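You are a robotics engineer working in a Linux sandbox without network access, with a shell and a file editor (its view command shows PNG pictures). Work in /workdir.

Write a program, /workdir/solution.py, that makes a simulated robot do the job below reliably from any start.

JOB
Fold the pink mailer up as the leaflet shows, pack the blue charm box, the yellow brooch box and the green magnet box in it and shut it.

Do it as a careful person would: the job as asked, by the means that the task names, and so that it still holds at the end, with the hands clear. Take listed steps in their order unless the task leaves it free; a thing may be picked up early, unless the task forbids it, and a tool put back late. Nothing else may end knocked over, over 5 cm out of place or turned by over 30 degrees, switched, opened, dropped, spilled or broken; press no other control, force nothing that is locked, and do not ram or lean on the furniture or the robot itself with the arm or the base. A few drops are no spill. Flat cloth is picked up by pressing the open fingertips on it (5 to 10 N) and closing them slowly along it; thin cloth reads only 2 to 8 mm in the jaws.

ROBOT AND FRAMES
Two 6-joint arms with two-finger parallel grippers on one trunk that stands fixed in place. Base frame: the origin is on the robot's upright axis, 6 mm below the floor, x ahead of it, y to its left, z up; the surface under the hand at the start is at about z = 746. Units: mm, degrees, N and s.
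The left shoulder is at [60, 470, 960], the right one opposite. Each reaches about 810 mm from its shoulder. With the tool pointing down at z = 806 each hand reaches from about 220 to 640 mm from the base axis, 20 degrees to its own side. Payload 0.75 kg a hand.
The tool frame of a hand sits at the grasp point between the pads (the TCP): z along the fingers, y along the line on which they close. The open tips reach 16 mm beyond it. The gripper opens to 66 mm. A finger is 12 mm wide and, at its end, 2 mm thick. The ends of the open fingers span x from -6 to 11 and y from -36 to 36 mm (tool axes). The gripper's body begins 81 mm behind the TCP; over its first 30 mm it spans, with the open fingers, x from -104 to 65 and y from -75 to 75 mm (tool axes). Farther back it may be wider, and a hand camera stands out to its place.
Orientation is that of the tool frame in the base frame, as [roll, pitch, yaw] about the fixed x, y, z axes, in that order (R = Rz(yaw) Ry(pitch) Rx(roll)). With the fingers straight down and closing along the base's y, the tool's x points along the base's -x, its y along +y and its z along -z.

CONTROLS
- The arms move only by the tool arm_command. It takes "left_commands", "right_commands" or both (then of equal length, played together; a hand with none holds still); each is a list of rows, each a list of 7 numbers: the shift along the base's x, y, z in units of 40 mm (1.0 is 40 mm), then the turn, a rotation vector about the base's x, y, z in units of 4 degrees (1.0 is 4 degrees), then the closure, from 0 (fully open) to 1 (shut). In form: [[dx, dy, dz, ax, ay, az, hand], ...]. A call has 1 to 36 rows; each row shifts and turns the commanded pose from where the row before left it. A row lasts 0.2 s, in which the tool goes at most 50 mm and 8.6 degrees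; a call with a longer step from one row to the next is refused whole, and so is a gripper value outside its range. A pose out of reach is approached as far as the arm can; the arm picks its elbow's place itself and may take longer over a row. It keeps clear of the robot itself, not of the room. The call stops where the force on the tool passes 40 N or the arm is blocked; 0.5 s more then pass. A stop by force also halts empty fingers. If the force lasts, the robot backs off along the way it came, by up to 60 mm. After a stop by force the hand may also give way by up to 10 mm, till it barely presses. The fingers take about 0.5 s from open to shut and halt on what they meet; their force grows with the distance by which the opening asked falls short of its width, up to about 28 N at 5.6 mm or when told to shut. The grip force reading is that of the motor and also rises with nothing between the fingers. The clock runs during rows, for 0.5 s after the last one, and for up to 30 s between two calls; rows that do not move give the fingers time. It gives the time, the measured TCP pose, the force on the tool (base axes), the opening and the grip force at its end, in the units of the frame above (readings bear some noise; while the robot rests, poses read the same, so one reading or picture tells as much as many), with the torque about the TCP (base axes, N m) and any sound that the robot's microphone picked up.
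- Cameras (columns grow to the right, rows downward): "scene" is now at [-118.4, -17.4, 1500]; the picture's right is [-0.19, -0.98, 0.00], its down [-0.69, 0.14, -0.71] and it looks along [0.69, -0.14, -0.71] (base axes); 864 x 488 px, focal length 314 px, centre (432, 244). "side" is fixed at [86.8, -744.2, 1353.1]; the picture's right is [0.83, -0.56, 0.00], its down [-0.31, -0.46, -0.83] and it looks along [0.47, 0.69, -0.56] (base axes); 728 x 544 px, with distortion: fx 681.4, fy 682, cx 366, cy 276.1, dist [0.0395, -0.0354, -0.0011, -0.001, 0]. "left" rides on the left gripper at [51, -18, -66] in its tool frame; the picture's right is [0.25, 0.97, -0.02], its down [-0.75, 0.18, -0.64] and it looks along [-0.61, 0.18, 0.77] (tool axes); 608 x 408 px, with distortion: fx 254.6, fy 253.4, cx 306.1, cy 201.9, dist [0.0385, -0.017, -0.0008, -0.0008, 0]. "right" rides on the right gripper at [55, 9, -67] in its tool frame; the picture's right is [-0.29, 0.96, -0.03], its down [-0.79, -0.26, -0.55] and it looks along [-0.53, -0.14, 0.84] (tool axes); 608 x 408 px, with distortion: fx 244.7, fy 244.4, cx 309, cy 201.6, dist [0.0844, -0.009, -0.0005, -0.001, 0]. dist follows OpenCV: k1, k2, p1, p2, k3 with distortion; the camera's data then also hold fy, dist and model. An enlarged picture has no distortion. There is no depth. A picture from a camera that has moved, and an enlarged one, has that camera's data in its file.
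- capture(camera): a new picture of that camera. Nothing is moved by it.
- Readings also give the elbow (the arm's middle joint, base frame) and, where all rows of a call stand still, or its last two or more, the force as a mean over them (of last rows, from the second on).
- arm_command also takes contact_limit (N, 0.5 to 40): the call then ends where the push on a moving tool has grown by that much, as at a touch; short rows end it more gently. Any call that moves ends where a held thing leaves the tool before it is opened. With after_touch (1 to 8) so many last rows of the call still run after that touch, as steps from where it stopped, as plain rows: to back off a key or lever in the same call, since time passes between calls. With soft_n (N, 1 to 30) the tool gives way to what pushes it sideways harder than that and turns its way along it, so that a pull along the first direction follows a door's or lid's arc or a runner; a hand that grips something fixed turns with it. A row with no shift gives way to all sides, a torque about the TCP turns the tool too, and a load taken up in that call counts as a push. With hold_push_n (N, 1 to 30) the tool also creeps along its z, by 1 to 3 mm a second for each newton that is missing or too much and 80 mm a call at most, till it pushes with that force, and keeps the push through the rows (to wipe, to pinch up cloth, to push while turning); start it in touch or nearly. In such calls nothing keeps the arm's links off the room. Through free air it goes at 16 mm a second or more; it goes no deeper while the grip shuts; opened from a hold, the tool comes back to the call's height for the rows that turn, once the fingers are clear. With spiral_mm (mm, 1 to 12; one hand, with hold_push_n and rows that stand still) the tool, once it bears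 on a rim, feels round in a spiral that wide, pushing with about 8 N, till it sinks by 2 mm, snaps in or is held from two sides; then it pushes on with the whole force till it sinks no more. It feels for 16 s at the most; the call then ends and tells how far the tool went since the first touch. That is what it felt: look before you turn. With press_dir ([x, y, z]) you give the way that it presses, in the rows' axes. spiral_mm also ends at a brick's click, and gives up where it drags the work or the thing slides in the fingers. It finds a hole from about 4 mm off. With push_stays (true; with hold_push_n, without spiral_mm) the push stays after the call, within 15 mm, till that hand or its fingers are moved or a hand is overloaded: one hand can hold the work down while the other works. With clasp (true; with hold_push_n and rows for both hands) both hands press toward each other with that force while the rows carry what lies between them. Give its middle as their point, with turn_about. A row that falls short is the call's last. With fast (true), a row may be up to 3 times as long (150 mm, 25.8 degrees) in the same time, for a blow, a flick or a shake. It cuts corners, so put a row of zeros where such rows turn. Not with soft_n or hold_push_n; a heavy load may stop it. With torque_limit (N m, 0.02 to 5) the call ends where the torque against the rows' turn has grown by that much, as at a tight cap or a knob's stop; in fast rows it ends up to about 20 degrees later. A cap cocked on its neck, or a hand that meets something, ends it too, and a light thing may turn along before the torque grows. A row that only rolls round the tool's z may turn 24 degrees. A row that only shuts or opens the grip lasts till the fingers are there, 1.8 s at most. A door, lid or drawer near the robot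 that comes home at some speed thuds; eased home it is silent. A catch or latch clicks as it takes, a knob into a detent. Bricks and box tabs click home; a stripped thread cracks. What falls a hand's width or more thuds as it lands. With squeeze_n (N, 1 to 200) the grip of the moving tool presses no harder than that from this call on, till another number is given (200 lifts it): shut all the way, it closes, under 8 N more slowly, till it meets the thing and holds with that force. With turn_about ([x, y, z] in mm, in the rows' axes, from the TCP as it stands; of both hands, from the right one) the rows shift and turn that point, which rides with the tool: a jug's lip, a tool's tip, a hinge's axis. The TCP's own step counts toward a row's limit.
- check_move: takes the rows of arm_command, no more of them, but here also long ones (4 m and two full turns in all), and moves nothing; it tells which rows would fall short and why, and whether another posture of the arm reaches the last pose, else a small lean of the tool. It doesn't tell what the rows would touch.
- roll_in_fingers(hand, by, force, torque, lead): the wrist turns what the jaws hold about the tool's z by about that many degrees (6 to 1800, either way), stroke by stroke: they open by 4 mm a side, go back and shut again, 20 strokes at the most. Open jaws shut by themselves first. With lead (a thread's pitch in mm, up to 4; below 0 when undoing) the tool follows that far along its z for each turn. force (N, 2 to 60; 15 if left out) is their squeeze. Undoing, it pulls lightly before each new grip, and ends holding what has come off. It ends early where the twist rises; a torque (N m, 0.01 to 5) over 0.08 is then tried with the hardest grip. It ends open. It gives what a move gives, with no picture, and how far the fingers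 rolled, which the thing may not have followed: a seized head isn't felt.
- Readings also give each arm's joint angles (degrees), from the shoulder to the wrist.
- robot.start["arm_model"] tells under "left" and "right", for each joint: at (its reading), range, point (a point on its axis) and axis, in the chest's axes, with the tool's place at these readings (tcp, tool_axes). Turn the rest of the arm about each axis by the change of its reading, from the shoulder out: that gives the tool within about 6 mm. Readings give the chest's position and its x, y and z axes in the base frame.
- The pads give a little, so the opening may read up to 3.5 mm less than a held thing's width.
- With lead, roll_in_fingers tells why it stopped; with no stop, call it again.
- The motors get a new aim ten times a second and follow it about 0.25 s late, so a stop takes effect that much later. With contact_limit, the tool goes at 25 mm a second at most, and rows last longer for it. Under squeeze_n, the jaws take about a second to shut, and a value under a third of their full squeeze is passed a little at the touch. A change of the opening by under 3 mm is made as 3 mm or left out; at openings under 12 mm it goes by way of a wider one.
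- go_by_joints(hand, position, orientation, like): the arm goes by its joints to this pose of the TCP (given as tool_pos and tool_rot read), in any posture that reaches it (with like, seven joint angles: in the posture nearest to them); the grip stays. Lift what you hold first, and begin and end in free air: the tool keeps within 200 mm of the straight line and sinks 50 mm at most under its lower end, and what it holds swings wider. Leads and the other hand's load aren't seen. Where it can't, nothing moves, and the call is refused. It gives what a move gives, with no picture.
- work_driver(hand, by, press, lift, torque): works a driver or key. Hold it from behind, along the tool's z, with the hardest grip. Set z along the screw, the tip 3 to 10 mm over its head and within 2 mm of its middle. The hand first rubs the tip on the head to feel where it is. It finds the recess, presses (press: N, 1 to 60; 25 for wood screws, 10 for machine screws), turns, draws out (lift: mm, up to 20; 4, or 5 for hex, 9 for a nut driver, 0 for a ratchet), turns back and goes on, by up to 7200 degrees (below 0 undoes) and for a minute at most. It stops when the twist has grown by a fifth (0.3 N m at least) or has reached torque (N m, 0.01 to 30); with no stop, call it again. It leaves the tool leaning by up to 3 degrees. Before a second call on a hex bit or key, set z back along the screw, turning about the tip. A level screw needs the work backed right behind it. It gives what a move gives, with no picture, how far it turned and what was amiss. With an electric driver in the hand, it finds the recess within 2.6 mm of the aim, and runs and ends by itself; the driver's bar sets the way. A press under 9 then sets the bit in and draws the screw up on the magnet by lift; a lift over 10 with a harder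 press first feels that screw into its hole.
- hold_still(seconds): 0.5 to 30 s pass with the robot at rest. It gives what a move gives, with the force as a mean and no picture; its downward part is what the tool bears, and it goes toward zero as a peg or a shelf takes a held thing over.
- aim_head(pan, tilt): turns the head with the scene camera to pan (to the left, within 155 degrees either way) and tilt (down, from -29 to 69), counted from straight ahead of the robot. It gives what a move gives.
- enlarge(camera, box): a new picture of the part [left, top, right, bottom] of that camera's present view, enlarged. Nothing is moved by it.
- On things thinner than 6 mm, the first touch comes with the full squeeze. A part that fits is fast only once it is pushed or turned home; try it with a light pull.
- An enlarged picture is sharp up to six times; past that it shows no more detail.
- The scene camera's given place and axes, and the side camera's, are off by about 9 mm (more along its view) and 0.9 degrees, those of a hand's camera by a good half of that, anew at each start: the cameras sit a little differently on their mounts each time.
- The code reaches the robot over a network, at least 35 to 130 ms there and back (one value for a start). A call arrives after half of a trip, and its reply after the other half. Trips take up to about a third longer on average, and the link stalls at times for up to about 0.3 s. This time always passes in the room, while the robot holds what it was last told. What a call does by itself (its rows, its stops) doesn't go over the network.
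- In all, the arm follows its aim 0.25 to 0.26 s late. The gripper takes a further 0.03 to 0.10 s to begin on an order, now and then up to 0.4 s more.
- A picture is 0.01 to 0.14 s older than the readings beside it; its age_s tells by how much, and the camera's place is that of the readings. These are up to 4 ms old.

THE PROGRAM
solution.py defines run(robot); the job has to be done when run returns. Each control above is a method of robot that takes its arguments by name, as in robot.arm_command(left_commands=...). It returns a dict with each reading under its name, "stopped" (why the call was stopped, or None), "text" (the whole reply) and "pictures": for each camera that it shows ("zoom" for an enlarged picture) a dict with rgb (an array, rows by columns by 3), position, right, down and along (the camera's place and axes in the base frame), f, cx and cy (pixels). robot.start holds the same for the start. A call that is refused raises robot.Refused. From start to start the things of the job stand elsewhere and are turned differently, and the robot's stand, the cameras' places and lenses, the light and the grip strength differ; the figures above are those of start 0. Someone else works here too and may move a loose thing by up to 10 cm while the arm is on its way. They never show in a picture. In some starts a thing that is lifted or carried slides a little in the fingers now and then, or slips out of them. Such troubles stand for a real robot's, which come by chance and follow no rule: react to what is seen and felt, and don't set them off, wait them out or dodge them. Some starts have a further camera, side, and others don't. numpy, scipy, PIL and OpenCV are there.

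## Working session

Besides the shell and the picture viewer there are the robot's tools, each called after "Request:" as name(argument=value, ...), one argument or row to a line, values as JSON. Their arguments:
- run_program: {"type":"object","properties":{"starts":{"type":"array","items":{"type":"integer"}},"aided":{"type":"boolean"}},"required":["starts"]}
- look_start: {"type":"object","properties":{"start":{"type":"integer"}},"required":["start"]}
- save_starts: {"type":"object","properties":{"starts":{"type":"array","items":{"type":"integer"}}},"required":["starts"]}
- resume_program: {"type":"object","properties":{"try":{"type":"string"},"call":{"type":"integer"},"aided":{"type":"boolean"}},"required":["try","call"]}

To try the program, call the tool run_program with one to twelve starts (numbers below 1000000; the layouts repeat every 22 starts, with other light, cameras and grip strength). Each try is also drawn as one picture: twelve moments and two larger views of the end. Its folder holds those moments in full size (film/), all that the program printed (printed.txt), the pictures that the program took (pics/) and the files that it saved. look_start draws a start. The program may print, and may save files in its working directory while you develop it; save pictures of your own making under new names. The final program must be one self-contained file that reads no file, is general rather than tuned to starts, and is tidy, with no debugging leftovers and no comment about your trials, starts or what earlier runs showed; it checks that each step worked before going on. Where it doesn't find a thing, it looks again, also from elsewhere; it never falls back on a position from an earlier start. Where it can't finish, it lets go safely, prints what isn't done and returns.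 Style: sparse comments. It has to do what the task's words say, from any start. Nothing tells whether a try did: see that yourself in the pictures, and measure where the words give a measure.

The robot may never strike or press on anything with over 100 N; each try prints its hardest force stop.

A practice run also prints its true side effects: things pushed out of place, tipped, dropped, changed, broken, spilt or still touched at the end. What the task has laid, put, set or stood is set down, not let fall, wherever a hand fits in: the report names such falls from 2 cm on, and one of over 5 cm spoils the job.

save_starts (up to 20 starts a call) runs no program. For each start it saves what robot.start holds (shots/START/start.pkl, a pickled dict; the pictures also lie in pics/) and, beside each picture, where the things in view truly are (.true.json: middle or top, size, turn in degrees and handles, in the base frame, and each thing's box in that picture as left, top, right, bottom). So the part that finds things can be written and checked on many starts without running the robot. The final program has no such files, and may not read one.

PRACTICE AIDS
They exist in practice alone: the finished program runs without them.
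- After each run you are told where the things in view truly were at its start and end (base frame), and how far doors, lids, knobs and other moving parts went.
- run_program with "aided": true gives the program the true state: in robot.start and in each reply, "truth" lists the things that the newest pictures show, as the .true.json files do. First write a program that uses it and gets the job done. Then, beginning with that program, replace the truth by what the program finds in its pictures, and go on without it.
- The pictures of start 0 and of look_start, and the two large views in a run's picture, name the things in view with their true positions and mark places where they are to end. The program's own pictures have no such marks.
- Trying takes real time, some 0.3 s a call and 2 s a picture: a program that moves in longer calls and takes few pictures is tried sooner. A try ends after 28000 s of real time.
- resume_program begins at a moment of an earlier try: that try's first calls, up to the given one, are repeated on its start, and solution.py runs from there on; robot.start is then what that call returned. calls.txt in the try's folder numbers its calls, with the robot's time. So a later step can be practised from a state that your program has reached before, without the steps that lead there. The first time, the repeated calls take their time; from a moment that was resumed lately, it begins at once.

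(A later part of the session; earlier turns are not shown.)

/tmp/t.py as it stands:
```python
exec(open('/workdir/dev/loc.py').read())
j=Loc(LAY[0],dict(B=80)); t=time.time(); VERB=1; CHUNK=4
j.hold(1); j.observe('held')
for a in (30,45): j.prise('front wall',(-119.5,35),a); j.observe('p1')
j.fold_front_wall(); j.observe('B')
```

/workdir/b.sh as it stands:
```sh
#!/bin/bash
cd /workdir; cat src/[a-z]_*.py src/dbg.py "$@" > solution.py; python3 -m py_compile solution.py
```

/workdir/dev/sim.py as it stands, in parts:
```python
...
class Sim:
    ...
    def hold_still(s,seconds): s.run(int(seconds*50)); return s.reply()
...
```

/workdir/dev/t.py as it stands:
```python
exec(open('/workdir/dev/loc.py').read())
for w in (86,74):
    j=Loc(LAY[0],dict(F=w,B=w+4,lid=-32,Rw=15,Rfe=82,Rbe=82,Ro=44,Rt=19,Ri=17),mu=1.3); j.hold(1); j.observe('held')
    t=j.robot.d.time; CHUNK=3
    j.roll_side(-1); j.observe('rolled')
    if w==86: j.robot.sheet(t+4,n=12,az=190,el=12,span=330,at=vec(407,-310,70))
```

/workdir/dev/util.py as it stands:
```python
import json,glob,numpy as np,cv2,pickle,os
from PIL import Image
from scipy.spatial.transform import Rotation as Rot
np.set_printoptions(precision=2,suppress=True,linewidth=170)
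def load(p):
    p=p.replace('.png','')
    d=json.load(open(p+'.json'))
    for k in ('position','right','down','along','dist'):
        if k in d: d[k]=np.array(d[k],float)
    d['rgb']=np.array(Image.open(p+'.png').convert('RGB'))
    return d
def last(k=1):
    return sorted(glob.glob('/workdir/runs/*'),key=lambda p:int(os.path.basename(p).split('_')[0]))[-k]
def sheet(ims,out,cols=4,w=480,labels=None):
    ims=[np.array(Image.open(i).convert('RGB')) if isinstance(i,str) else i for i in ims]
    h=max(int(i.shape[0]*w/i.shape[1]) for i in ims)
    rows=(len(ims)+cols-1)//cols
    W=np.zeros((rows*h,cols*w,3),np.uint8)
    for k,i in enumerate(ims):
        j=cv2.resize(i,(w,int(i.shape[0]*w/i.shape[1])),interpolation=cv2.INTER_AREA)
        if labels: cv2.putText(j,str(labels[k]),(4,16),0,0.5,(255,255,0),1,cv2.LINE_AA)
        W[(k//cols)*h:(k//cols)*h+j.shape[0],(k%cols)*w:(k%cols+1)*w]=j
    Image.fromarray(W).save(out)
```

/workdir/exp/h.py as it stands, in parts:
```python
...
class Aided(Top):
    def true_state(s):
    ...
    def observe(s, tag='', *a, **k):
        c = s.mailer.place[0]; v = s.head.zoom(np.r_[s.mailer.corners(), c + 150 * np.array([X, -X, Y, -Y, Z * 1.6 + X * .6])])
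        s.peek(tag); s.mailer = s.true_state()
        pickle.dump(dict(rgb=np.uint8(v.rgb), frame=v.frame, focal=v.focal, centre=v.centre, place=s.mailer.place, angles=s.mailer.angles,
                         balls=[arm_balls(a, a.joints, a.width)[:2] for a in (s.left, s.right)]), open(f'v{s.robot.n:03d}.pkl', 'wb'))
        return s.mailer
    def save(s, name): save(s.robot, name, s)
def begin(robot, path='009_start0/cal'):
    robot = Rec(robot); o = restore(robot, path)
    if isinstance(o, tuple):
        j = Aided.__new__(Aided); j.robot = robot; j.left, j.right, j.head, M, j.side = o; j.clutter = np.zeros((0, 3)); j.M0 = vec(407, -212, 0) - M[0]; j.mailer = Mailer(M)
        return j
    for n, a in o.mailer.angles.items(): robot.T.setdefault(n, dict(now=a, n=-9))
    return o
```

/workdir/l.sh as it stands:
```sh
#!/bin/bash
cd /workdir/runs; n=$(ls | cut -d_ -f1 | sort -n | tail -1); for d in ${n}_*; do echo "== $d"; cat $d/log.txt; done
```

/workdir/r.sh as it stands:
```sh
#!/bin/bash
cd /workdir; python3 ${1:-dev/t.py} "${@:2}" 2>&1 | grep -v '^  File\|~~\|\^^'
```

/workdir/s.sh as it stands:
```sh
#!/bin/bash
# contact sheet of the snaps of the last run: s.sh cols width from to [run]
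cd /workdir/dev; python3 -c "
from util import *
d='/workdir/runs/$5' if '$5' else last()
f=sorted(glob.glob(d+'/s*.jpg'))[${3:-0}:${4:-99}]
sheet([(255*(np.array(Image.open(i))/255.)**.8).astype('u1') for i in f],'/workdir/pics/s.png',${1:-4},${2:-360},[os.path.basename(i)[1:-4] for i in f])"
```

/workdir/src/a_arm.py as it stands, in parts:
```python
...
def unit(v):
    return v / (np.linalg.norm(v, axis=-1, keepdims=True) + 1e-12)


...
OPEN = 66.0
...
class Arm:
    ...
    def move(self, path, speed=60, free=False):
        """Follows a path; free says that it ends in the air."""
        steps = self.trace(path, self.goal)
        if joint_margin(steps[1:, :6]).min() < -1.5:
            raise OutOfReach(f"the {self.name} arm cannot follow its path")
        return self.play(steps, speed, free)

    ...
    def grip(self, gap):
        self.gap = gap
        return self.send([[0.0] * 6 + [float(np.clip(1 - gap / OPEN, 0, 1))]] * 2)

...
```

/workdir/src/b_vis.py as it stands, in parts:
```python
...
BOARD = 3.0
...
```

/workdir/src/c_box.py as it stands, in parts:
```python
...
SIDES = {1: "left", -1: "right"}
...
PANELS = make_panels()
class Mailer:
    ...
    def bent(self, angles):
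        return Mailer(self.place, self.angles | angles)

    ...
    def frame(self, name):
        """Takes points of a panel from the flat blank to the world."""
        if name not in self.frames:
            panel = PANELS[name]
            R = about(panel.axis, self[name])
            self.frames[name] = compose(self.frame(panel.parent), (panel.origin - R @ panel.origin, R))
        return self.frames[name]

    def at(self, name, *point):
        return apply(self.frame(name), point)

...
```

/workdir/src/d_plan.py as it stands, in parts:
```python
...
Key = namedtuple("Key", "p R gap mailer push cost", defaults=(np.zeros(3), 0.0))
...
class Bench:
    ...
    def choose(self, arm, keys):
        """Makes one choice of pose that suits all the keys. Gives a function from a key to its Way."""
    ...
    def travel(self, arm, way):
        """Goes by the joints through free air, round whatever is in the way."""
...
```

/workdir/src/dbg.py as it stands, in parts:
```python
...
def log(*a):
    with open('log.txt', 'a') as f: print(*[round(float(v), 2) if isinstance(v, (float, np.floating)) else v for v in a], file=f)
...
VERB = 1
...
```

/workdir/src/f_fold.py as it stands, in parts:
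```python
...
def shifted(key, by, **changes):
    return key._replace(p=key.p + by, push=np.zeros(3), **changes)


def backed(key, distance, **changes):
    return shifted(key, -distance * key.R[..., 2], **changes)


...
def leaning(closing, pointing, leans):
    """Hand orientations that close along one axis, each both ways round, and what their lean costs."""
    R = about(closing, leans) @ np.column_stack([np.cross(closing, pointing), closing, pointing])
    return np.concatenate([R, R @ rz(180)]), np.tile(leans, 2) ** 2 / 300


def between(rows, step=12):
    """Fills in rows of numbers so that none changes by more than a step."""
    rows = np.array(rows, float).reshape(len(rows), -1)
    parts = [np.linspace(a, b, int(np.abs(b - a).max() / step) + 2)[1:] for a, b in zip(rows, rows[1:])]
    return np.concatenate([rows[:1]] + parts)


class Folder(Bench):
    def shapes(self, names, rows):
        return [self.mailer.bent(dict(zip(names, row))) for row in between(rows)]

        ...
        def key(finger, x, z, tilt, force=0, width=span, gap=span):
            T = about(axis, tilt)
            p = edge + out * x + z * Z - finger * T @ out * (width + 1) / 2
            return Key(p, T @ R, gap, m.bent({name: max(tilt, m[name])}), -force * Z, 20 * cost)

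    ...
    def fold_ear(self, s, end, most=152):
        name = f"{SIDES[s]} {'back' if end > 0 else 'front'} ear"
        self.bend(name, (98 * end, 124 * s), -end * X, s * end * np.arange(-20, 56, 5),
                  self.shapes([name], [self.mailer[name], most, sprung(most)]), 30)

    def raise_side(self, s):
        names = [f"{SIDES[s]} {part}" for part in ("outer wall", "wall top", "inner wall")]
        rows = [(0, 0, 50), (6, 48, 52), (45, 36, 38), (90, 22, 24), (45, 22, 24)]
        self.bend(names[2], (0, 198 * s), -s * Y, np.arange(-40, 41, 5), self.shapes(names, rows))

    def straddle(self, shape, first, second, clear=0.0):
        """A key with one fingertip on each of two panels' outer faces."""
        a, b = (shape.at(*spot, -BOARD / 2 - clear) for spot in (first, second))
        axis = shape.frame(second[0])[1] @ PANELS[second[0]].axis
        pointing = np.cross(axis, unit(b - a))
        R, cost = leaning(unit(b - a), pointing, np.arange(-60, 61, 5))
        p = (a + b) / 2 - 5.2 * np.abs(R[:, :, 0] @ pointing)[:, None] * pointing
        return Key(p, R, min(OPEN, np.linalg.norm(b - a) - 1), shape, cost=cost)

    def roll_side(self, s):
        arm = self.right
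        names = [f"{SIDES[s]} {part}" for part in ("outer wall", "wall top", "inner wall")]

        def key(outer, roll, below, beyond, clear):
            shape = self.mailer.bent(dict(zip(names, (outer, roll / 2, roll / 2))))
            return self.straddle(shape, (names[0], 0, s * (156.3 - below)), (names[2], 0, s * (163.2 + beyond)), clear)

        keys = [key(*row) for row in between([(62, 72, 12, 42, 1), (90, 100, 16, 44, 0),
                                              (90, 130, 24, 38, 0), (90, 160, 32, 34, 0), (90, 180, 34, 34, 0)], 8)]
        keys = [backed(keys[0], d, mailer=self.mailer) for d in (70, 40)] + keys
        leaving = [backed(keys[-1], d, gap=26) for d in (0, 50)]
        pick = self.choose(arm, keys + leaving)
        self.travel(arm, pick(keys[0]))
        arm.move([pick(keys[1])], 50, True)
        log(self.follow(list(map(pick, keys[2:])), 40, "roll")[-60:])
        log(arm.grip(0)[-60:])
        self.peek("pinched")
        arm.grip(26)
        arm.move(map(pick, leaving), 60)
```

View /workdir/start0/pics/000_scene.png

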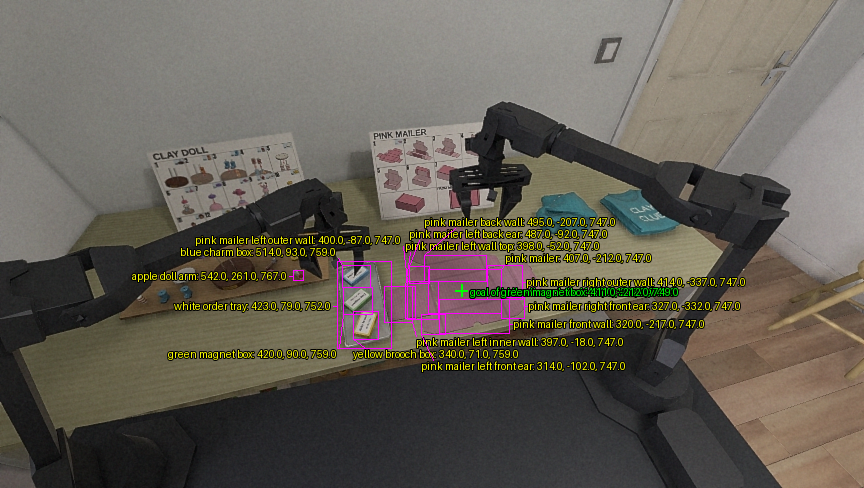

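```bash
cd /workdir && python3 - <<'E'
import re
s=open('src/f_fold.py').read()
a=s.index("        keys = [key(*row) for row in between([(62")
b=s.index("        leaving = [backed(keys[-1], d, gap=26)")
s=s[:a]+'''        keys = [key(*row) for row in between([(90, 100, 18, 42, 0), (90, 130, 26, 40, 0), (90, 160, 36, 38, 0),
                                              (90, 180, 38, 38, 0)], 8)]
        spot = (names[2], 0, s * (163.2 + 42), -BOARD / 2)
        inward = -s * self.mailer.place[1] @ Y
        tipping = [shifted(keys[0], shape.at(*spot) - keys[0].mailer.at(*spot), mailer=shape)
                   for shape in self.shapes(names, [[self.mailer[n] for n in names], (90, 28, 28), (90, 45, 45)])]
        keys = [shifted(tipping[0], -d * inward) for d in (45, 22)] + tipping[1:] + keys
'''+s[b:]
open('src/f_fold.py','w').write(s)
E
./r.sh
```

```text
   plan l 42@93 42@93 42@93 42@93
10s held (407,-212) y3 F=86 B=88 lid=-34 Rfe=82 Rbe=82 Ro=43 Rt=19 Ri=17 Rw=15 | 
   plan r 21@-116 21@-116 21@-116 16@-127 11@-157 10@-163 10@-177 10@-177
17s roll (407,-212) y3 F=86 B=88 lid=-34 Rfe=82 Rbe=82 Ro=51 Rt=27 Ri=25 Rw=15 | Rf1>Rinner 1, Rf-1>Rinner 1
20s roll (410,-212) y4 F=87 B=88 lid=-34 Lt=-2 Rfe=85 Rbe=83 Ro=58 Rt=64 Ri=53 Rw=15 | Rf-1>Rinner 16
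22s roll (415,-211) y5 F=87 B=88 lid=-34 Lt=-2 Li=2 Rfe=86 Rbe=84 Ro=58 Rt=65 Ri=52 Rw=15 | Rf-1>Rinner 27
23s roll (417,-211) y6 F=88 B=89 lid=-34 Lt=-2 Li=2 Rfe=87 Rbe=85 Ro=59 Rt=65 Ri=52 Rw=15 | Rf-1>Rinner 33
25s roll (421,-211) y7 F=88 B=89 lid=-34 Lt=-2 Rfe=88 Rbe=86 Ro=59 Rt=64 Ri=54 Rw=15 | Rf-1>Rinner 39
26s roll (422,-211) y7 F=88 B=89 lid=-34 Lt=-2 Rfe=90 Rbe=88 Ro=61 Rt=58 Ri=60 Rw=15 | Rf-1>Rinner 39, Rf1>Rinner 6


27s pinched (422,-211) y7 F=88 B=89 lid=-34 Lt=-2 Rfe=96 Rbe=95 Ro=63 Rt=56 Ri=62 Rw=15 | Rf1>Rinner 14, Rf-1>Rinner 28
30s rolled (404,-217) y2 F=86 B=88 lid=-34 Rfe=82 Rbe=82 Ro=50 Rt=51 Ri=50 Rw=15 | Rf1>Rinner 17, Rf-1>Rinner 38
   plan l 42@93 42@93 42@93 42@93
10s held (407,-212) y3 F=74 B=75 lid=-34 Lt=-2 Rfe=82 Rbe=82 Ro=43 Rt=19 Ri=17 Rw=15 | 
   plan r 19@-87 19@-87 19@-87 19@-87 12@-87 4@-87 3@-87 0@-66
17s roll (407,-212) y3 F=74 B=75 lid=-34 Lt=-2 Rfe=82 Rbe=82 Ro=51 Rt=28 Ri=26 Rw=15 | Rf1>Rinner 1, Rf-1>Rinner 1
20s roll (410,-212) y4 F=74 B=76 lid=-34 Lt=-2 Rfe=94 Rbe=91 Ro=60 Rt=62 Ri=49 Rw=15 | Rf-1>Rinner 18
21s roll (413,-212) y4 F=76 B=77 lid=-34 Lt=-2 Rfe=98 Rbe=95 Ro=60 Rt=67 Ri=44 Rw=15 | Rf-1>Rinner 30
23s roll (415,-211) y5 F=79 B=80 lid=-34 Lt=-2 Rfe=104 Rbe=101 Ro=61 Rt=69 Ri=44 Rw=15 | Rf-1>Rinner 41
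24s roll (420,-211) y6 F=81 B=82 lid=-34 Rfe=108 Rbe=104 Ro=62 Rt=76 Ri=37 Rw=15 | Rf-1>Rinner 43, Rf1>Rinner 2
26s roll (420,-213) y6 F=85 B=85 lid=-34 Rfe=117 Rbe=112 Ro=65 Rt=73 Ri=41 Rw=15 | Rf-1>Rinner 40, Rf1>Rinner 8


27s pinched (420,-214) y6 F=87 B=87 lid=-34 Rfe=121 Rbe=115 Ro=67 Rt=70 Ri=44 Rw=15 | Rf1>Rinner 18, Rf-1>Rinner 32
29s rolled (408,-225) y3 F=74 B=75 lid=-34 Rfe=82 Rbe=82 Ro=52 Rt=58 Ri=45 Rw=15 | Rf1>Rinner 16, Rf-1>Rinner 74
```

View /workdir/pics/s.png

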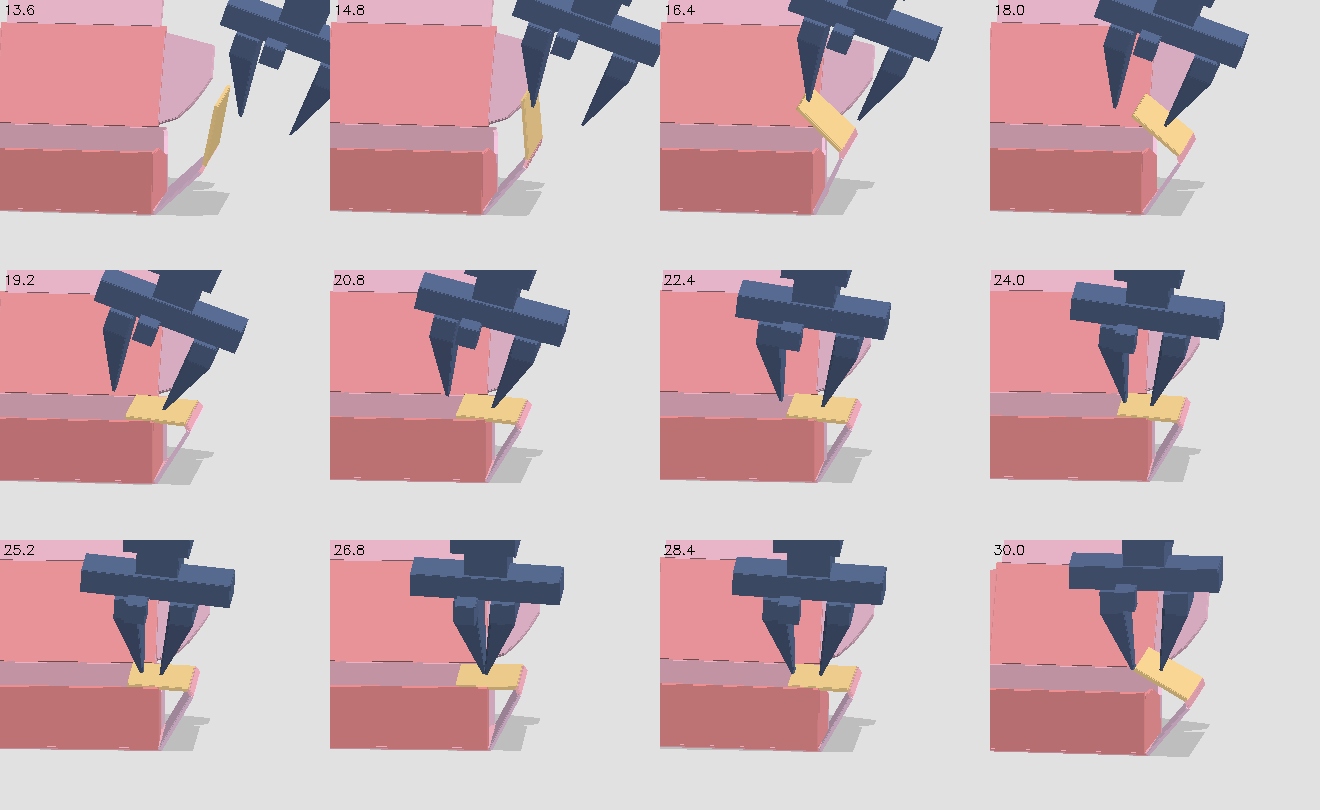

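```bash
cd /workdir && python3 - <<'E'
s=open('src/f_fold.py').read()
a=s.index("    def straddle(")
b=s.index("        leaving = [backed(keys[-1], d, gap=26)")
s=s[:a]+'''    def straddle(self, shape, first, second, spare=0.0):
        """A key with one fingertip on each of two panels' outer faces, the first that much clear of it."""
        a, b = (shape.at(*spot, -BOARD / 2) for spot in (first, second))
        axis = shape.frame(second[0])[1] @ PANELS[second[0]].axis
        closing, span = unit(b - a), min(OPEN + 1, np.linalg.norm(b - a) + spare)
        pointing = np.cross(axis, closing)
        R, cost = leaning(closing, pointing, np.arange(-60, 61, 5))
        p = b - closing * span / 2 - 5.2 * np.abs(R[:, :, 0] @ pointing)[:, None] * pointing
        return Key(p, R, span - 1, shape, cost=cost)

    def roll_side(self, s):
        m, arm = self.mailer, self.right
        names = [f"{SIDES[s]} {part}" for part in ("outer wall", "wall top", "inner wall")]
        spot = (names[2], 0, s * 201)

        def key(outer, roll, below, spare):
            shape = m.bent(dict(zip(names, (outer, roll / 2, roll / 2))))
            return self.straddle(shape, (names[0], 0, s * (156.3 - below)), spot, spare)

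        rest = m[names[0]] + 11
        keys = [key(*row) for row in between([(rest, 100, 20, 20), (rest, 100, 20, 0), (90, 104, 20, 0),
                                              (90, 130, 26, 0), (90, 160, 36, 0), (90, 180, 38, 0)], 10)]
        tipping = [shifted(keys[0], shape.at(*spot, 0) - keys[0].mailer.at(*spot, 0), mailer=shape)
                   for shape in self.shapes(names, [[m[n] for n in names], (rest, 50, 50)])]
        keys = [shifted(tipping[0], d * s * m.place[1] @ Y) for d in (40, 18)] + tipping[:-1] + keys
'''+s[b:]
open('src/f_fold.py','w').write(s)
E
./r.sh
```

```text
   plan l 42@93 42@93 42@93 42@93
10s held (407,-212) y3 F=86 B=88 lid=-34 Rfe=82 Rbe=82 Ro=43 Rt=19 Ri=17 Rw=15 | 
   plan r 60@-99 60@-99 60@-99 23@-114 12@-143 11@-159 10@-170 10@-170
17s roll (407,-212) y3 F=86 B=88 lid=-34 Lt=-2 Rfe=82 Rbe=83 Ro=55 Rt=36 Ri=34 Rw=15 | Rf1>Rinner 2
19s roll (408,-212) y3 F=86 B=88 lid=-34 Lt=-2 Rfe=82 Rbe=84 Ro=59 Rt=47 Ri=45 Rw=15 | Rf1>Rinner 2
21s roll (408,-212) y3 F=85 B=88 lid=-34 Rfe=86 Rbe=87 Ro=76 Rt=50 Ri=46 Rw=15 | Rf1>Rinner 2
24s roll (408,-212) y3 F=86 B=88 lid=-34 Lt=-2 Rfe=89 Rbe=89 Ro=90 Rt=58 Ri=52 Rw=15 | Rf1>Rinner 2, Rf-1>Router 2
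26s roll (408,-212) y3 F=86 B=88 lid=-34 Lt=-2 Rfe=89 Rbe=89 Ro=89 Rt=70 Ri=63 Rw=15 | Rf-1>Router 8, Rf1>Rinner 3
27s roll (408,-212) y3 F=86 B=88 lid=-34 Lt=-2 Li=2 Rfe=89 Rbe=89 Ro=88 Rt=76 Ri=80 Rw=15 | Rf-1>Router 11, Rf1>Rinner 5
29s roll (408,-212) y3 F=86 B=88 lid=-34 Rfe=89 Rbe=89 Ro=90 Rt=90 Ri=90 Rw=15 | Rf-1>Router 8, Rf1>Rinner 4
a click

30s pinched (408,-212) y3 F=86 B=88 lid=-34 Lt=-2 Rfe=89 Rbe=89 Ro=90 Rt=90 Ri=90 Rw=15 | Rf-1>Router 30, Rf1>Rinner 31
33s rolled (408,-212) y3 F=86 B=88 lid=-34 Rfe=89 Rbe=89 Ro=90 Rt=90 Ri=90 Rw=15 | Rf-1>Router 27, Rf1>Rinner 27
   plan l 42@93 42@93 42@93 42@93
10s held (407,-212) y3 F=74 B=75 lid=-34 Lt=-2 Rfe=82 Rbe=82 Ro=43 Rt=19 Ri=17 Rw=15 | 
   plan r 60@-87 60@-87 60@-87 21@-87 7@-87 3@-87 1@-87
17s roll (407,-212) y3 F=74 B=75 lid=-34 Lt=-2 Rfe=82 Rbe=82 Ro=55 Rt=36 Ri=34 Rw=15 | Rf1>Rinner 2
18s roll (407,-212) y3 F=74 B=75 lid=-34 Lt=-2 Rfe=82 Rbe=82 Ro=59 Rt=47 Ri=45 Rw=15 | Rf1>Rinner 2
20s roll (407,-212) y3 F=74 B=75 lid=-34 Lt=-2 Rfe=84 Rbe=84 Ro=77 Rt=49 Ri=45 Rw=15 | Rf1>Rinner 2
23s roll (408,-212) y3 F=74 B=75 lid=-34 Rfe=89 Rbe=88 Ro=87 Rt=57 Ri=54 Rw=15 | Rf1>Rinner 2, Rf-1>Router 1
25s roll (408,-212) y3 F=75 B=75 lid=-34 Lt=-2 Rfe=88 Rbe=89 Ro=88 Rt=54 Ri=78 Rw=15 | Rf-1>Router 8, Rf1>Rinner 3
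26s roll (408,-212) y3 F=76 B=76 lid=-34 Lt=-2 Rfe=89 Rbe=89 Ro=89 Rt=47 Ri=105 Rw=15 | Rf-1>Router 15, Rf1>Rinner 9
28s roll (409,-212) y3 F=78 B=78 lid=-34 Lt=-2 Rfe=89 Rbe=89 Ro=89 Rt=53 Ri=117 Rw=15 | Rf-1>Router 27, Rf1>Rinner 24

a click
29s pinched (407,-214) y3 F=82 B=82 lid=-34 Lo=-2 Li=2 Rfe=90 Rbe=90 Ro=89 Rt=85 Ri=95 Rw=15 | Rf-1>Router 65, Rf1>Rinner 89, Rf1>Rback ear 3
31s rolled (407,-214) y3 F=84 B=84 lid=-34 Lt=-2 Rfe=89 Rbe=89 Ro=90 Rt=90 Ri=90 Rw=15 | Rf-1>Router 26, Rf1>Rinner 21
```

```bash
cd /workdir && cat > exp/e.py <<'E'
def run(robot):
    global CHUNK, VERB; VERB = 1
    j = begin(robot, '033_start0/B')
    CHUNK=6
    j.fold_ear(-1,-1); j.observe('fe')
    j.fold_ear(-1,1); j.observe('be'); j.save('E')
    j.raise_side(-1); j.observe('raised'); j.save('R')
    CHUNK=3
    j.roll_side(-1); j.observe('rolled'); j.save('L')
E
./b.sh exp/h.py exp/e.py
```

```text
(no output)
```

Request:
resume_program(
  try="033_start0",
  call=161,
  aided=true,
)

```text
start 0: the program crashed; ended at 440 s after 72 calls; force stops 0; side effects: mailer right inner is still touched; mailer left inner is still touched; picture: runs/034_start0/film.png
truly, at the start (base frame, mm): pink mailer middle [407.0, -212.0, 747.0], turned -87.0 degrees; blue charm box middle [514.0, 93.0, 759.0], turned -51.0 degrees; pink mailer inside top [411.0, -212.0, 749.0], turned -87.0 degrees; yellow brooch box middle [340.0, 71.0, 759.0], turned -22.0 degrees; green magnet box middle [420.0, 90.0, 759.0], turned 131.0 degrees; white order tray middle [423.0, 79.0, 752.0], turned -85.0 degrees; pink mailer left inner wall middle [397.0, -18.0, 747.0], turned to 0.0 degrees (shut 90.0, open 0.0); pink mailer left wall top middle [398.0, -52.0, 747.0],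 turned to 0.0 degrees (shut 90.0, open 0.0); pink mailer left outer wall middle [400.0, -87.0, 747.0], turned to -0.0 degrees (shut 90.0, open 0.0); pink mailer left front ear middle [314.0, -102.0, 747.0], turned to -0.0 degrees (shut 90.0, open 0.0); pink mailer front wall middle [320.0, -217.0, 747.0], turned to 0.0 degrees (shut 90.0, open 0.0); pink mailer left back ear middle [487.0, -92.0, 747.0], turned to 0.0 degrees (shut 90.0, open 0.0); apple doll arm middle [542.0, 261.0, 767.0], turned -87.0 degrees; pink mailer right front ear middle [327.0, -332.0, 747.0], turned to -0.0 degrees (shut 90.0, open 0.0); pink mailer right outer wall middle [414.0, -337.0, 747.0], turned to -0.0 degrees (shut 90.0, open 0.0); pink mailer back wall middle [495.0, -207.0, 747.0], turned to -0.0 degrees (shut 90.0, open 0.0)
truly, at the end (base frame, mm): pink mailer middle [410.0, -213.0, 747.0], turned -86.0 degrees; blue charm box middle [514.0, 93.0, 759.0], turned -51.0 degrees; pink mailer inside top [414.0, -213.0, 749.0], turned -86.0 degrees; yellow brooch box middle [340.0, 71.0, 759.0], turned -22.0 degrees; green magnet box middle [420.0, 90.0, 759.0], turned 131.0 degrees; pink mailer left inner wall middle [398.0, -19.0, 747.0], turned to 0.4 degrees (shut 90.0, open 0.0); pink mailer right inner wall middle [415.0, -289.0, 819.0], turned to 82.5 degrees (shut 90.0, open 0.0); pink mailer right wall top middle [417.0, -320.0, 812.0], turned to 14.6 degrees (shut 90.0, open 0.0); pink mailer left wall top middle [400.0, -53.0, 747.0], turned to -0.5 degrees (shut 90.0, open 0.0); pink mailer right outer wall middle [417.0, -313.0, 778.0], turned to 76.7 degrees (shut 90.0, open 0.0); pink mailer right back ear middle [463.0, -302.0, 785.0], turned to 83.0 degrees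 (shut 90.0, open 0.0); pink mailer left outer wall middle [402.0, -88.0, 747.0], turned to 0.0 degrees (shut 90.0, open 0.0); pink mailer right front ear middle [371.0, -308.0, 785.0], turned to 83.4 degrees (shut 90.0, open 0.0); pink mailer left front ear middle [334.0, -103.0, 775.0], turned to -1.0 degrees (shut 90.0, open 0.0); pink mailer left back ear middle [473.0, -93.0, 774.0], turned to -2.2 degrees (shut 90.0, open 0.0); white order tray middle [423.0, 79.0, 752.0], turned -85.0 degrees
truly, parts that move: pink mailer left inner wall turns from 90 (shut) to 0 (open) degrees: 0 at the start, 0 to 4.3 on the way, 0.4 at the end; pink mailer left wall top turns from 90 (shut) to 0 (open) degrees: 0 at the start, -0.5 to 2.5 on the way, -0.5 at the end; pink mailer left outer wall turns from 90 (shut) to 0 (open) degrees: -0 at the start, -9.1 to 2.3 on the way, 0 at the end; pink mailer left front ear turns from 90 (shut) to 0 (open) degrees: -0 at the start, -10.5 to -0 on the way, -1 at the end; pink mailer front wall turns from 90 (shut) to 0 (open) degrees: 0 at the start, 0 to 142.4 on the way, 75 at the end; pink mailer left back ear turns from 90 (shut) to 0 (open) degrees: 0 at the start, -15.3 to 1.6 on the way, -2.2 at the end; pink mailer right front ear turns from 90 (shut) to 0 (open) degrees: -0 at the start, -10.3 to 128.3 on the way, 83.4 at the end; pink mailer right outer wall turns from 90 (shut) to 0 (open) degrees: -0 at the start, -0 to 97.5 on the way, 76.7 at the end
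Traceback (most recent call last):
  File "solution.py", line 1148, in run
    j.roll_side(-1); j.observe('rolled'); j.save('L')
    ~~~~~~~~~~~^^^^
  File "solution.py", line 1041, in roll_side
    arm.move(map(pick, leaving), 60)
    ~~~~~~~~^^^^^^^^^^^^^^^^^^^^^^^^
  File "solution.py", line 231, in move
    return self.play(steps, speed, free)
           ~~~~~~~~~^^^^^^^^^^^^^^^^^^^^
  File "solution.py", line 254, in play
    heard += self.send(part.tolist())
             ~~~~~~~~~^^^^^^^^^^^^^^^
  File "solution.py", line 272, in send
    raise Trouble(f"the {self.name} arm was stopped: {self.reply['stopped'] or 'out of reach'}")
<run_path>.Trouble: the right arm was stopped: stopped in row 6 (right hand): the held thing left the tool; the commanded pose is now the measured one
```

```bash
cd /workdir && ./l.sh; ./s.sh 5 330
```

```text
== 034_start0
   plan r 15@-176 15@-176 15@-176 15@-176 15@-176 15@-176 15@-176 15@-176
342s gripped (408,-216) y4 F=75 B=72 lid=-32 Lbe=-2 Rbe=-3 Ri=17 Rw=16 t 0 w 1.9 ? lid tuck Lw Rbe Rw
345s bend (408,-216) y4 F=75 B=72 lid=-32 Lbe=-2 Rfe=58 Rbe=-3 Ri=17 Rw=16 t 0 w 1.9 ? lid tuck Lw Rw
348s bend (408,-216) y4 F=75 B=72 lid=-32 Lbe=-2 Rfe=128 Rbe=-3 Ri=17 Rw=16 t 0 w 1.9 ? lid tuck Lw Ri Rw
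352s bend (408,-216) y4 F=75 B=72 lid=-32 Lbe=-2 Rfe=105 Rbe=-3 Ri=17 Rw=16 t 0 w 1.9 ? lid tuck Lw Rw
354s bend (408,-216) y4 F=75 B=72 lid=-32 Lbe=-2 Rfe=82 Rbe=-3 Ri=17 Rw=16 t 0 w 1.9 ? lid tuck Lw Rw
357s fe (408,-216) y4 F=75 B=72 lid=-32 Lbe=-2 Rfe=73 Rbe=-3 Ri=17 Rw=16 t 0 w 25.8 ? lid tuck Lw Rw
   plan r 40@-60 36@-70 22@-119 18@156 30@94:25 18@155 17@-161
368s gripped (408,-216) y4 F=75 B=71 lid=-32 Lbe=-2 Rfe=73 Rbe=-4 Ri=17 Rw=16 t 0 w 1.9 ? tuck Lw
371s bend (408,-216) y4 F=75 B=72 lid=-32 Lbe=-2 Rfe=73 Rbe=56 Ri=17 Rw=16 t 0 w 1.9 ? tuck Lw
376s bend (408,-216) y4 F=75 B=72 lid=-32 Lbe=-2 Rfe=73 Rbe=128 Ri=17 Rw=16 t 0 w 1.9 ? tuck Lw Rt Ri
380s bend (408,-216) y4 F=75 B=72 lid=-32 Lbe=-2 Rfe=73 Rbe=106 Ri=17 Rw=16 t 0 w 1.9 ? tuck Lw Rt Ri
382s bend (408,-216) y4 F=75 B=72 lid=-32 Lbe=-2 Rfe=73 Rbe=82 Ri=17 Rw=16 t 0 w 1.9 ? tuck Lw Ri
386s be (408,-216) y4 F=75 B=71 lid=-32 Lbe=-2 Rfe=73 Rbe=73 Ri=17 Rw=16 t 0 w 25.8 ? tuck Lw Ri
CHECKPOINT E 034_start0 call 196 t 385.6 real 240
   plan r 40@-86 40@-86 40@-86 18@-86 19@94 33@94 35@94 1@94
400s gripped (408,-216) y4 F=75 B=71 lid=-32 Lbe=-2 Lo=2 Rfe=73 Rbe=73 Ro=3 Rt=5 Ri=28 Rw=16 t 2 w 6.1 ? tuck Lw
404s bend (408,-216) y4 F=75 B=71 lid=-32 Lbe=-2 Rfe=73 Rbe=73 Ro=20 Rt=13 Ri=72 Rw=16 t 1 w 1.9 ? tuck Lw
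407s bend (408,-216) y4 F=70 B=67 lid=-32 Lbe=-2 Lo=2 Rfe=84 Rbe=83 Ro=76 Rt=5 Ri=45 Rw=16 t 2 w 1.9 ? lid tuck Lw Rw
410s bend (408,-215) y4 F=70 B=67 lid=-32 Lbe=-2 Lo=2 Rfe=73 Rbe=73 Ro=46 Rt=2 Ri=39 Rw=16 t 4 w 1.9 ? lid tuck Lw Rw
413s raised (408,-216) y4 F=71 B=67 lid=-32 Lbe=-2 Rfe=73 Rbe=73 Ro=42 Ri=36 Rw=16 t 0 w 25.8 ? lid tuck Lw Rw
CHECKPOINT R 034_start0 call 211 t 413.1 real 282
   plan r 61@-86 61@-86 61@-86 31@-86 9@-86 6@-86 1@-86
422s roll (408,-216) y4 F=70 B=67 lid=-32 Lbe=-2 Rfe=75 Rbe=74 Ro=58 Ri=37 Rw=16 t 0 w 65.9 ? tuck Lw
424s roll (408,-216) y4 F=69 B=66 lid=-32 Lbe=-2 Rfe=82 Rbe=82 Ro=74 Rt=9 Ri=64 Rw=16 t 0 w 65.9 ? tuck Lw
426s roll (408,-216) y4 F=69 B=66 lid=-32 Lbe=-2 Rfe=82 Rbe=81 Ro=73 Rt=9 Ri=66 Rw=16 t 0 w 48.5 ? tuck Lw
428s roll (408,-216) y4 F=68 B=65 lid=-32 Lbe=-2 Rfe=110 Rbe=108 Ro=98 Rt=12 Ri=72 Rw=16 t 0 w 48.3 ? lid tuck Lw Rw
431s roll (408,-216) y4 F=67 B=65 lid=-32 Lbe=-2 Rfe=102 Rbe=101 Ro=95 Rt=12 Ri=105 Rw=16 t 0 w 41.4 ? lid tuck Lw Rw
433s roll (408,-216) y4 F=67 B=65 lid=-32 Lbe=-2 Rfe=95 Rbe=95 Ro=92 Rt=15 Ri=116 Rw=16 t 0 w 31.5 ? lid tuck Lw Rw
435s roll (409,-216) y4 F=67 B=65 lid=-32 Lbe=-2 Rfe=90 Rbe=90 Ro=90 Rt=22 Ri=113 Rw=16 t 0 w 29.4 ? lid tuck Lw Rw
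436s roll (409,-216) y4 F=67 B=65 lid=-32 Lbe=-2 Rfe=89 Rbe=89 Ro=89 Rt=25 Ri=111 Rw=16 t 0 w 29.4 ? lid tuck Lw Rw
0001], [-0.0009, 0.0001, 1.0]]
head pan, tilt: [-14.2, 54.8]
0001], [-0.0009, 0.0001, 1.0]]
head pan, tilt: [-14.2, 54.8]
437s pinched (409,-216) y4 F=67 B=65 lid=-32 Lbe=-2 Rfe=89 Rbe=89 Ro=89 Rt=26 Ri=111 Rw=16 t 0 w 29.4 ? lid tuck Lw Rw
   ! 72 ['stopped in row 6 (right hand): the held thing left the tool; the commanded pose is now the measured one']
```

View /workdir/pics/s.png

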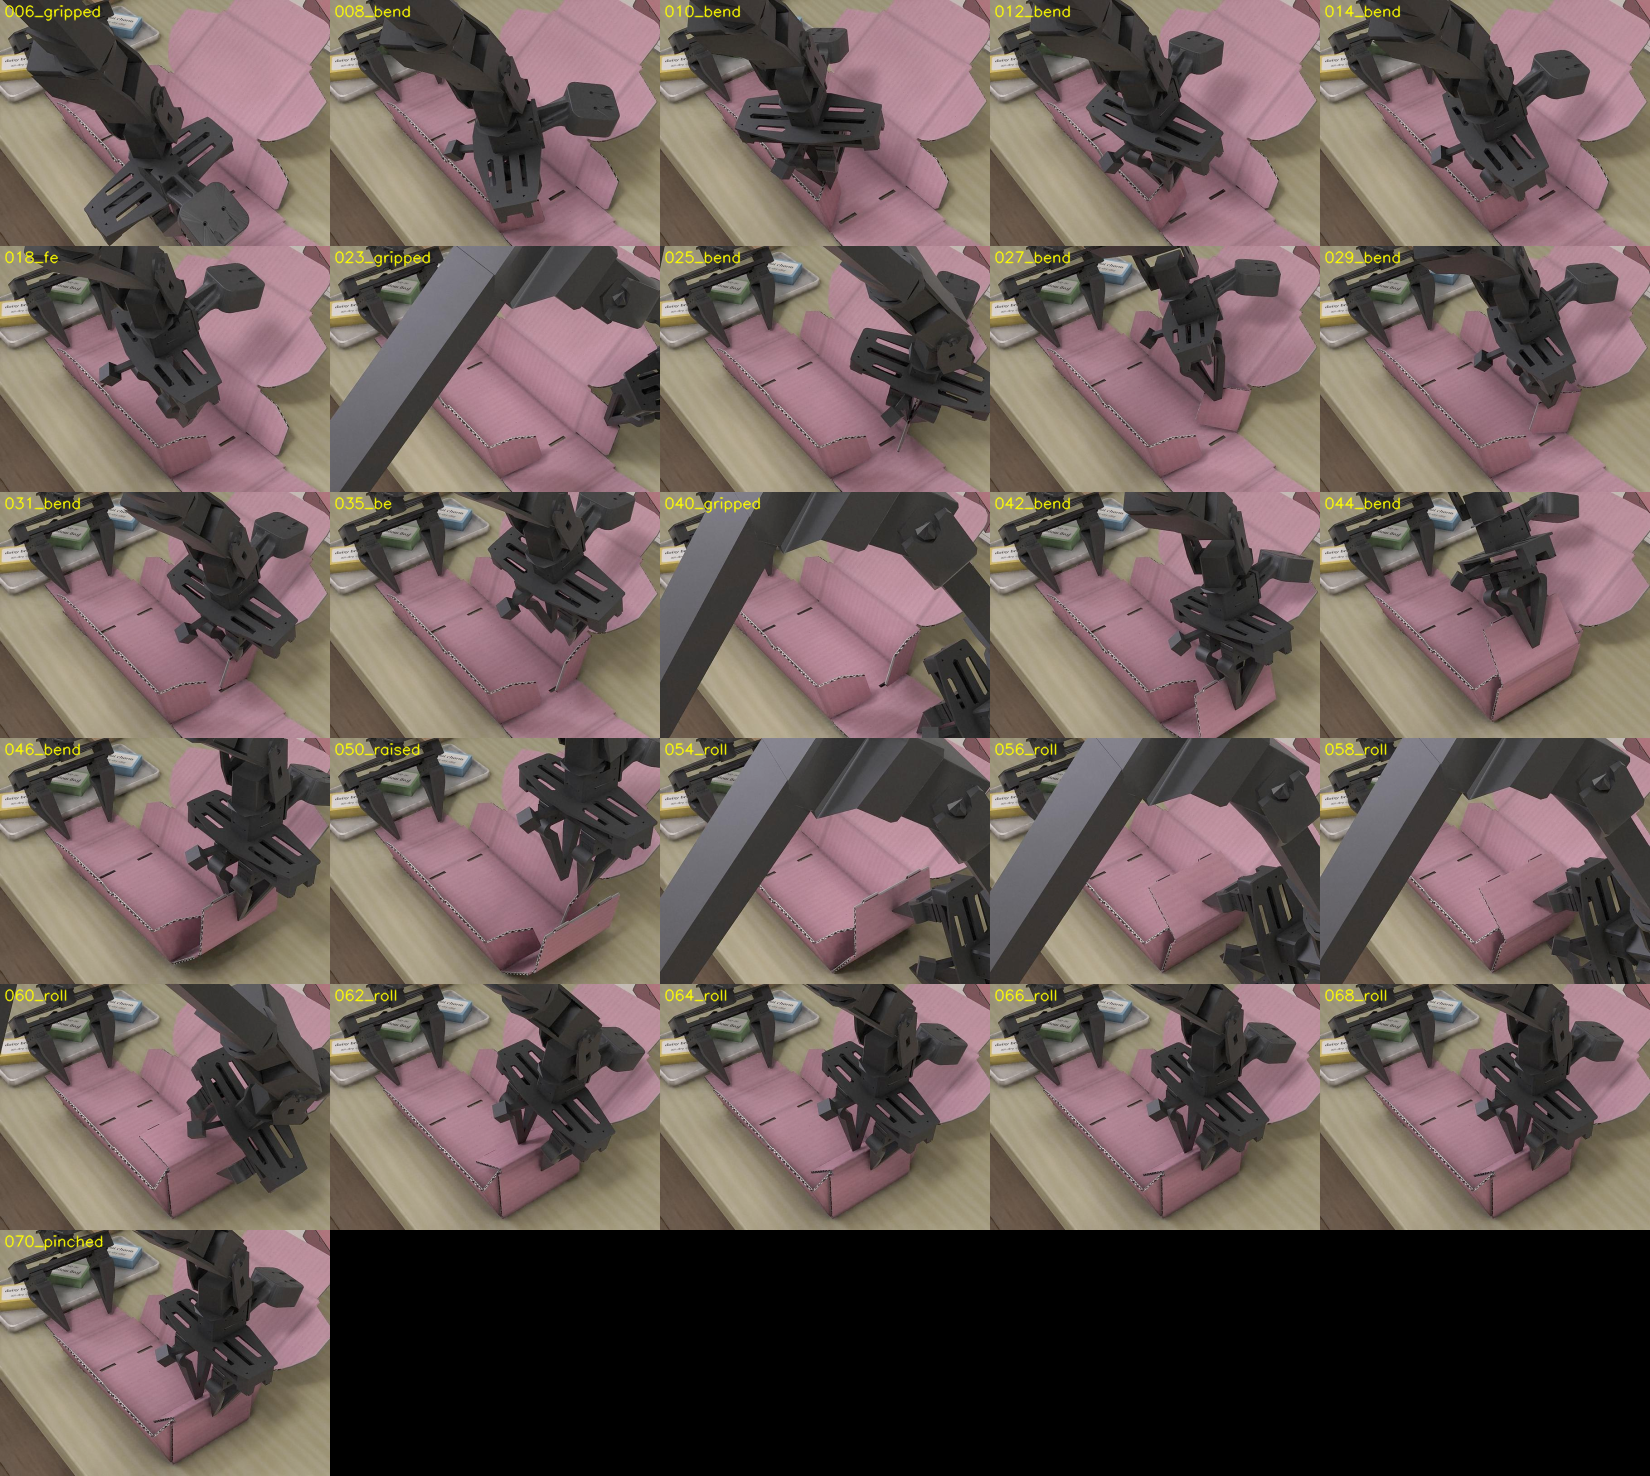

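```bash
cd /workdir && cat > exp/e.py <<'E'
def run(robot):
    j = begin(robot, '033_start0/B'); arm=j.right; name='right front ear'; m=j.mailer
    R,cost=leaning(Z,X,np.arange(-20,56,5))
    def held(a):
        sh=m.bent({name:a}); return Key(sh.at(name,-98,-124,0),sh.frame(name)[1]@R,BOARD,sh,cost=cost)
    coming=[backed(held(0),d,gap=30) for d in (60,40,0)]
    pick=j.choose(arm,coming+[held(a) for a in range(0,160,12)])
    j.travel(arm,pick(coming[0])); arm.move([pick(coming[1])],50,True); arm.move([pick(coming[2])],35)
    def now():
        j.robot.enlarge(camera='side',box=[200,150,560,420]); T=j.robot.T[name]; return T['now'] if T['n']==j.robot.n else -T['now']
    a=0
    for peak,dwell in ((30,0),(60,0),(60,0),(60,25),(120,0),(120,0),(120,25),(150,0),(150,25),(165,0),(176,0)):
        arm.grip(0); arm.move([pick(held(x)) for x in np.linspace(a,peak,12)],70); pk=now()
        if dwell: j.robot.hold_still(seconds=dwell)
        a=.55*peak
        arm.move([pick(held(x)) for x in np.linspace(peak,a,8)],70); arm.grip(26); r=now(); j.robot.hold_still(seconds=3)
        log(peak,dwell,'peak',pk,'rest',r,now(),'F',j.true_state()['front wall'])
    j.robot.hold_still(seconds=25); log(now())
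E
./b.sh exp/h.py exp/e.py
```

```text
(no output)
```

Request:
resume_program(
  try="033_start0",
  call=161,
  aided=true,
)

```text
start 0: the program ran to its end; ended at 570 s after 97 calls; force stops 0; side effects: mailer left inner is still touched; picture: runs/035_start0/film.png
truly, at the start (base frame, mm): pink mailer middle [407.0, -212.0, 747.0], turned -87.0 degrees; blue charm box middle [514.0, 93.0, 759.0], turned -51.0 degrees; pink mailer inside top [411.0, -212.0, 749.0], turned -87.0 degrees; yellow brooch box middle [340.0, 71.0, 759.0], turned -22.0 degrees; green magnet box middle [420.0, 90.0, 759.0], turned 131.0 degrees; white order tray middle [423.0, 79.0, 752.0], turned -85.0 degrees; pink mailer left inner wall middle [397.0, -18.0, 747.0], turned to 0.0 degrees (shut 90.0, open 0.0); pink mailer left wall top middle [398.0, -52.0, 747.0], turned to 0.0 degrees (shut 90.0, open 0.0); pink mailer left outer wall middle [400.0, -87.0, 747.0], turned to -0.0 degrees (shut 90.0, open 0.0); pink mailer left front ear middle [314.0, -102.0, 747.0], turned to -0.0 degrees (shut 90.0, open 0.0); pink mailer front wall middle [320.0, -217.0, 747.0], turned to 0.0 degrees (shut 90.0, open 0.0); pink mailer left back ear middle [487.0, -92.0, 747.0], turned to 0.0 degrees (shut 90.0, open 0.0); apple doll arm middle [542.0, 261.0, 767.0], turned -87.0 degrees; pink mailer right front ear middle [327.0, -332.0, 747.0], turned to -0.0 degrees (shut 90.0, open 0.0); pink mailer right outer wall middle [414.0, -337.0, 747.0], turned to -0.0 degrees (shut 90.0, open 0.0); pink mailer back wall middle [495.0, -207.0, 747.0], turned to -0.0 degrees (shut 90.0, open 0.0)
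truly, at the end (base frame, mm): pink mailer middle [410.0, -213.0, 747.0], turned -86.0 degrees; blue charm box middle [514.0, 93.0, 759.0], turned -51.0 degrees; pink mailer inside top [414.0, -212.0, 749.0], turned -86.0 degrees; yellow brooch box middle [340.0, 71.0, 759.0], turned -22.0 degrees; green magnet box middle [420.0, 90.0, 759.0], turned 131.0 degrees; pink mailer left inner wall middle [398.0, -19.0, 747.0], turned to 0.5 degrees (shut 90.0, open 0.0); pink mailer right front ear middle [376.0, -304.0, 783.0], turned to 92.9 degrees (shut 90.0, open 0.0); pink mailer left wall top middle [400.0, -53.0, 747.0], turned to -0.4 degrees (shut 90.0, open 0.0); pink mailer left outer wall middle [402.0, -88.0, 747.0], turned to 0.0 degrees (shut 90.0, open 0.0); pink mailer right outer wall middle [418.0, -337.0, 747.0], turned to 0.3 degrees (shut 90.0, open 0.0); pink mailer front wall middle [346.0, -217.0, 777.0], turned to 74.6 degrees (shut 90.0, open 0.0); pink mailer left front ear middle [338.0, -102.0, 776.0], turned to -1.1 degrees (shut 90.0, open 0.0); pink mailer left back ear middle [470.0, -93.0, 776.0], turned to -2.1 degrees (shut 90.0, open 0.0); pink mailer right wall top middle [421.0, -372.0, 748.0], turned to 0.1 degrees (shut 90.0, open 0.0); white order tray middle [423.0, 79.0, 752.0], turned -85.0 degrees; pink mailer right back ear middle [485.0, -323.0, 776.0], turned to -2.5 degrees (shut 90.0, open 0.0)
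truly, parts that move: pink mailer left inner wall turns from 90 (shut) to 0 (open) degrees: 0 at the start, 0 to 0.5 on the way, 0.5 at the end; pink mailer left wall top turns from 90 (shut) to 0 (open) degrees: 0 at the start, -0.5 to 0 on the way, -0.4 at the end; pink mailer left outer wall turns from 90 (shut) to 0 (open) degrees: -0 at the start, -0.5 to 0.5 on the way, 0 at the end; pink mailer left front ear turns from 90 (shut) to 0 (open) degrees: -0 at the start, -1.1 to -0 on the way, -1.1 at the end; pink mailer front wall turns from 90 (shut) to 0 (open) degrees: 0 at the start, 0 to 76.8 on the way, 74.6 at the end; pink mailer left back ear turns from 90 (shut) to 0 (open) degrees: 0 at the start, -2.2 to 0 on the way, -2.1 at the end; pink mailer right front ear turns from 90 (shut) to 0 (open) degrees: -0 at the start, -1.1 to 157.4 on the way, 92.9 at the end; pink mailer right outer wall turns from 90 (shut) to 0 (open) degrees: -0 at the start, -0 to 0.5 on the way, 0.3 at the end
```

```bash
cd /workdir && ./l.sh
```

```text
== 035_start0
   plan r 15@-176 15@-176 15@-176 15@-176 15@-176 15@-176 15@-176
30 0 peak 30.1 rest 11.4 11.4 F 75.3
60 0 peak 60.0 rest 28.2 28.2 F 75.5
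60 0 peak 60.4 rest 30.2 30.2 F 75.5
60 25 peak 60.2 rest 33.5 33.5 F 74.95
120 0 peak 119.6 rest 61.4 61.4 F 75.5
120 0 peak 120.6 rest 65.2 65.2 F 75.5
120 25 peak 120.4 rest 66.9 66.9 F 75.5
150 0 peak 150.1 rest 80.4 80.4 F 75.5
150 25 peak 150.1 rest 82.8 82.8 F 75.5
165 0 peak 155.2 rest 91.0 91.0 F 74.9
176 0 peak 157.4 rest 92.9 92.9 F 74.6
92.9
```

```bash
cd /workdir && cat > exp/e.py <<'E'
def run(robot):
    j = begin(robot, '033_start0/F'); arm=j.right; name='front wall'; m=j.mailer
    R,cost=leaning(Z,X,np.arange(-40,41,5))
    def held(a):
        sh=m.bent({name:a}); return Key(sh.at(name,-101,-30,0),sh.frame(name)[1]@R,BOARD,sh,cost=cost)
    a=m[name]
    coming=[backed(held(a),d,gap=26) for d in (45,30,0)]
    pick=j.choose(arm,coming+[held(a) for a in range(78,151,12)])
    j.travel(arm,pick(coming[0])); arm.move([pick(coming[1])],50,True); arm.move([pick(coming[2])],35)
    def now():
        j.robot.enlarge(camera='side',box=[100,150,560,460]); return j.true_state()[name]
    for peak,dwell in ((140,0),(140,3),(140,6),(140,15),(140,30),(140,60),(150,0),(150,10),(150,30)):
        arm.grip(0); arm.move([pick(held(x)) for x in np.linspace(a,peak,12)],70); pk=now()
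        for _ in range(1+(dwell>30)):
            if dwell: j.robot.hold_still(seconds=min(30,dwell))
        a=.68*peak
        arm.move([pick(held(x)) for x in np.linspace(peak,a,8)],70); arm.grip(40); r=now()
        log(peak,dwell,'peak',pk,'rest',r,time.time()-_T0)
E
./b.sh exp/h.py exp/e.py
```

```text
(no output)
```

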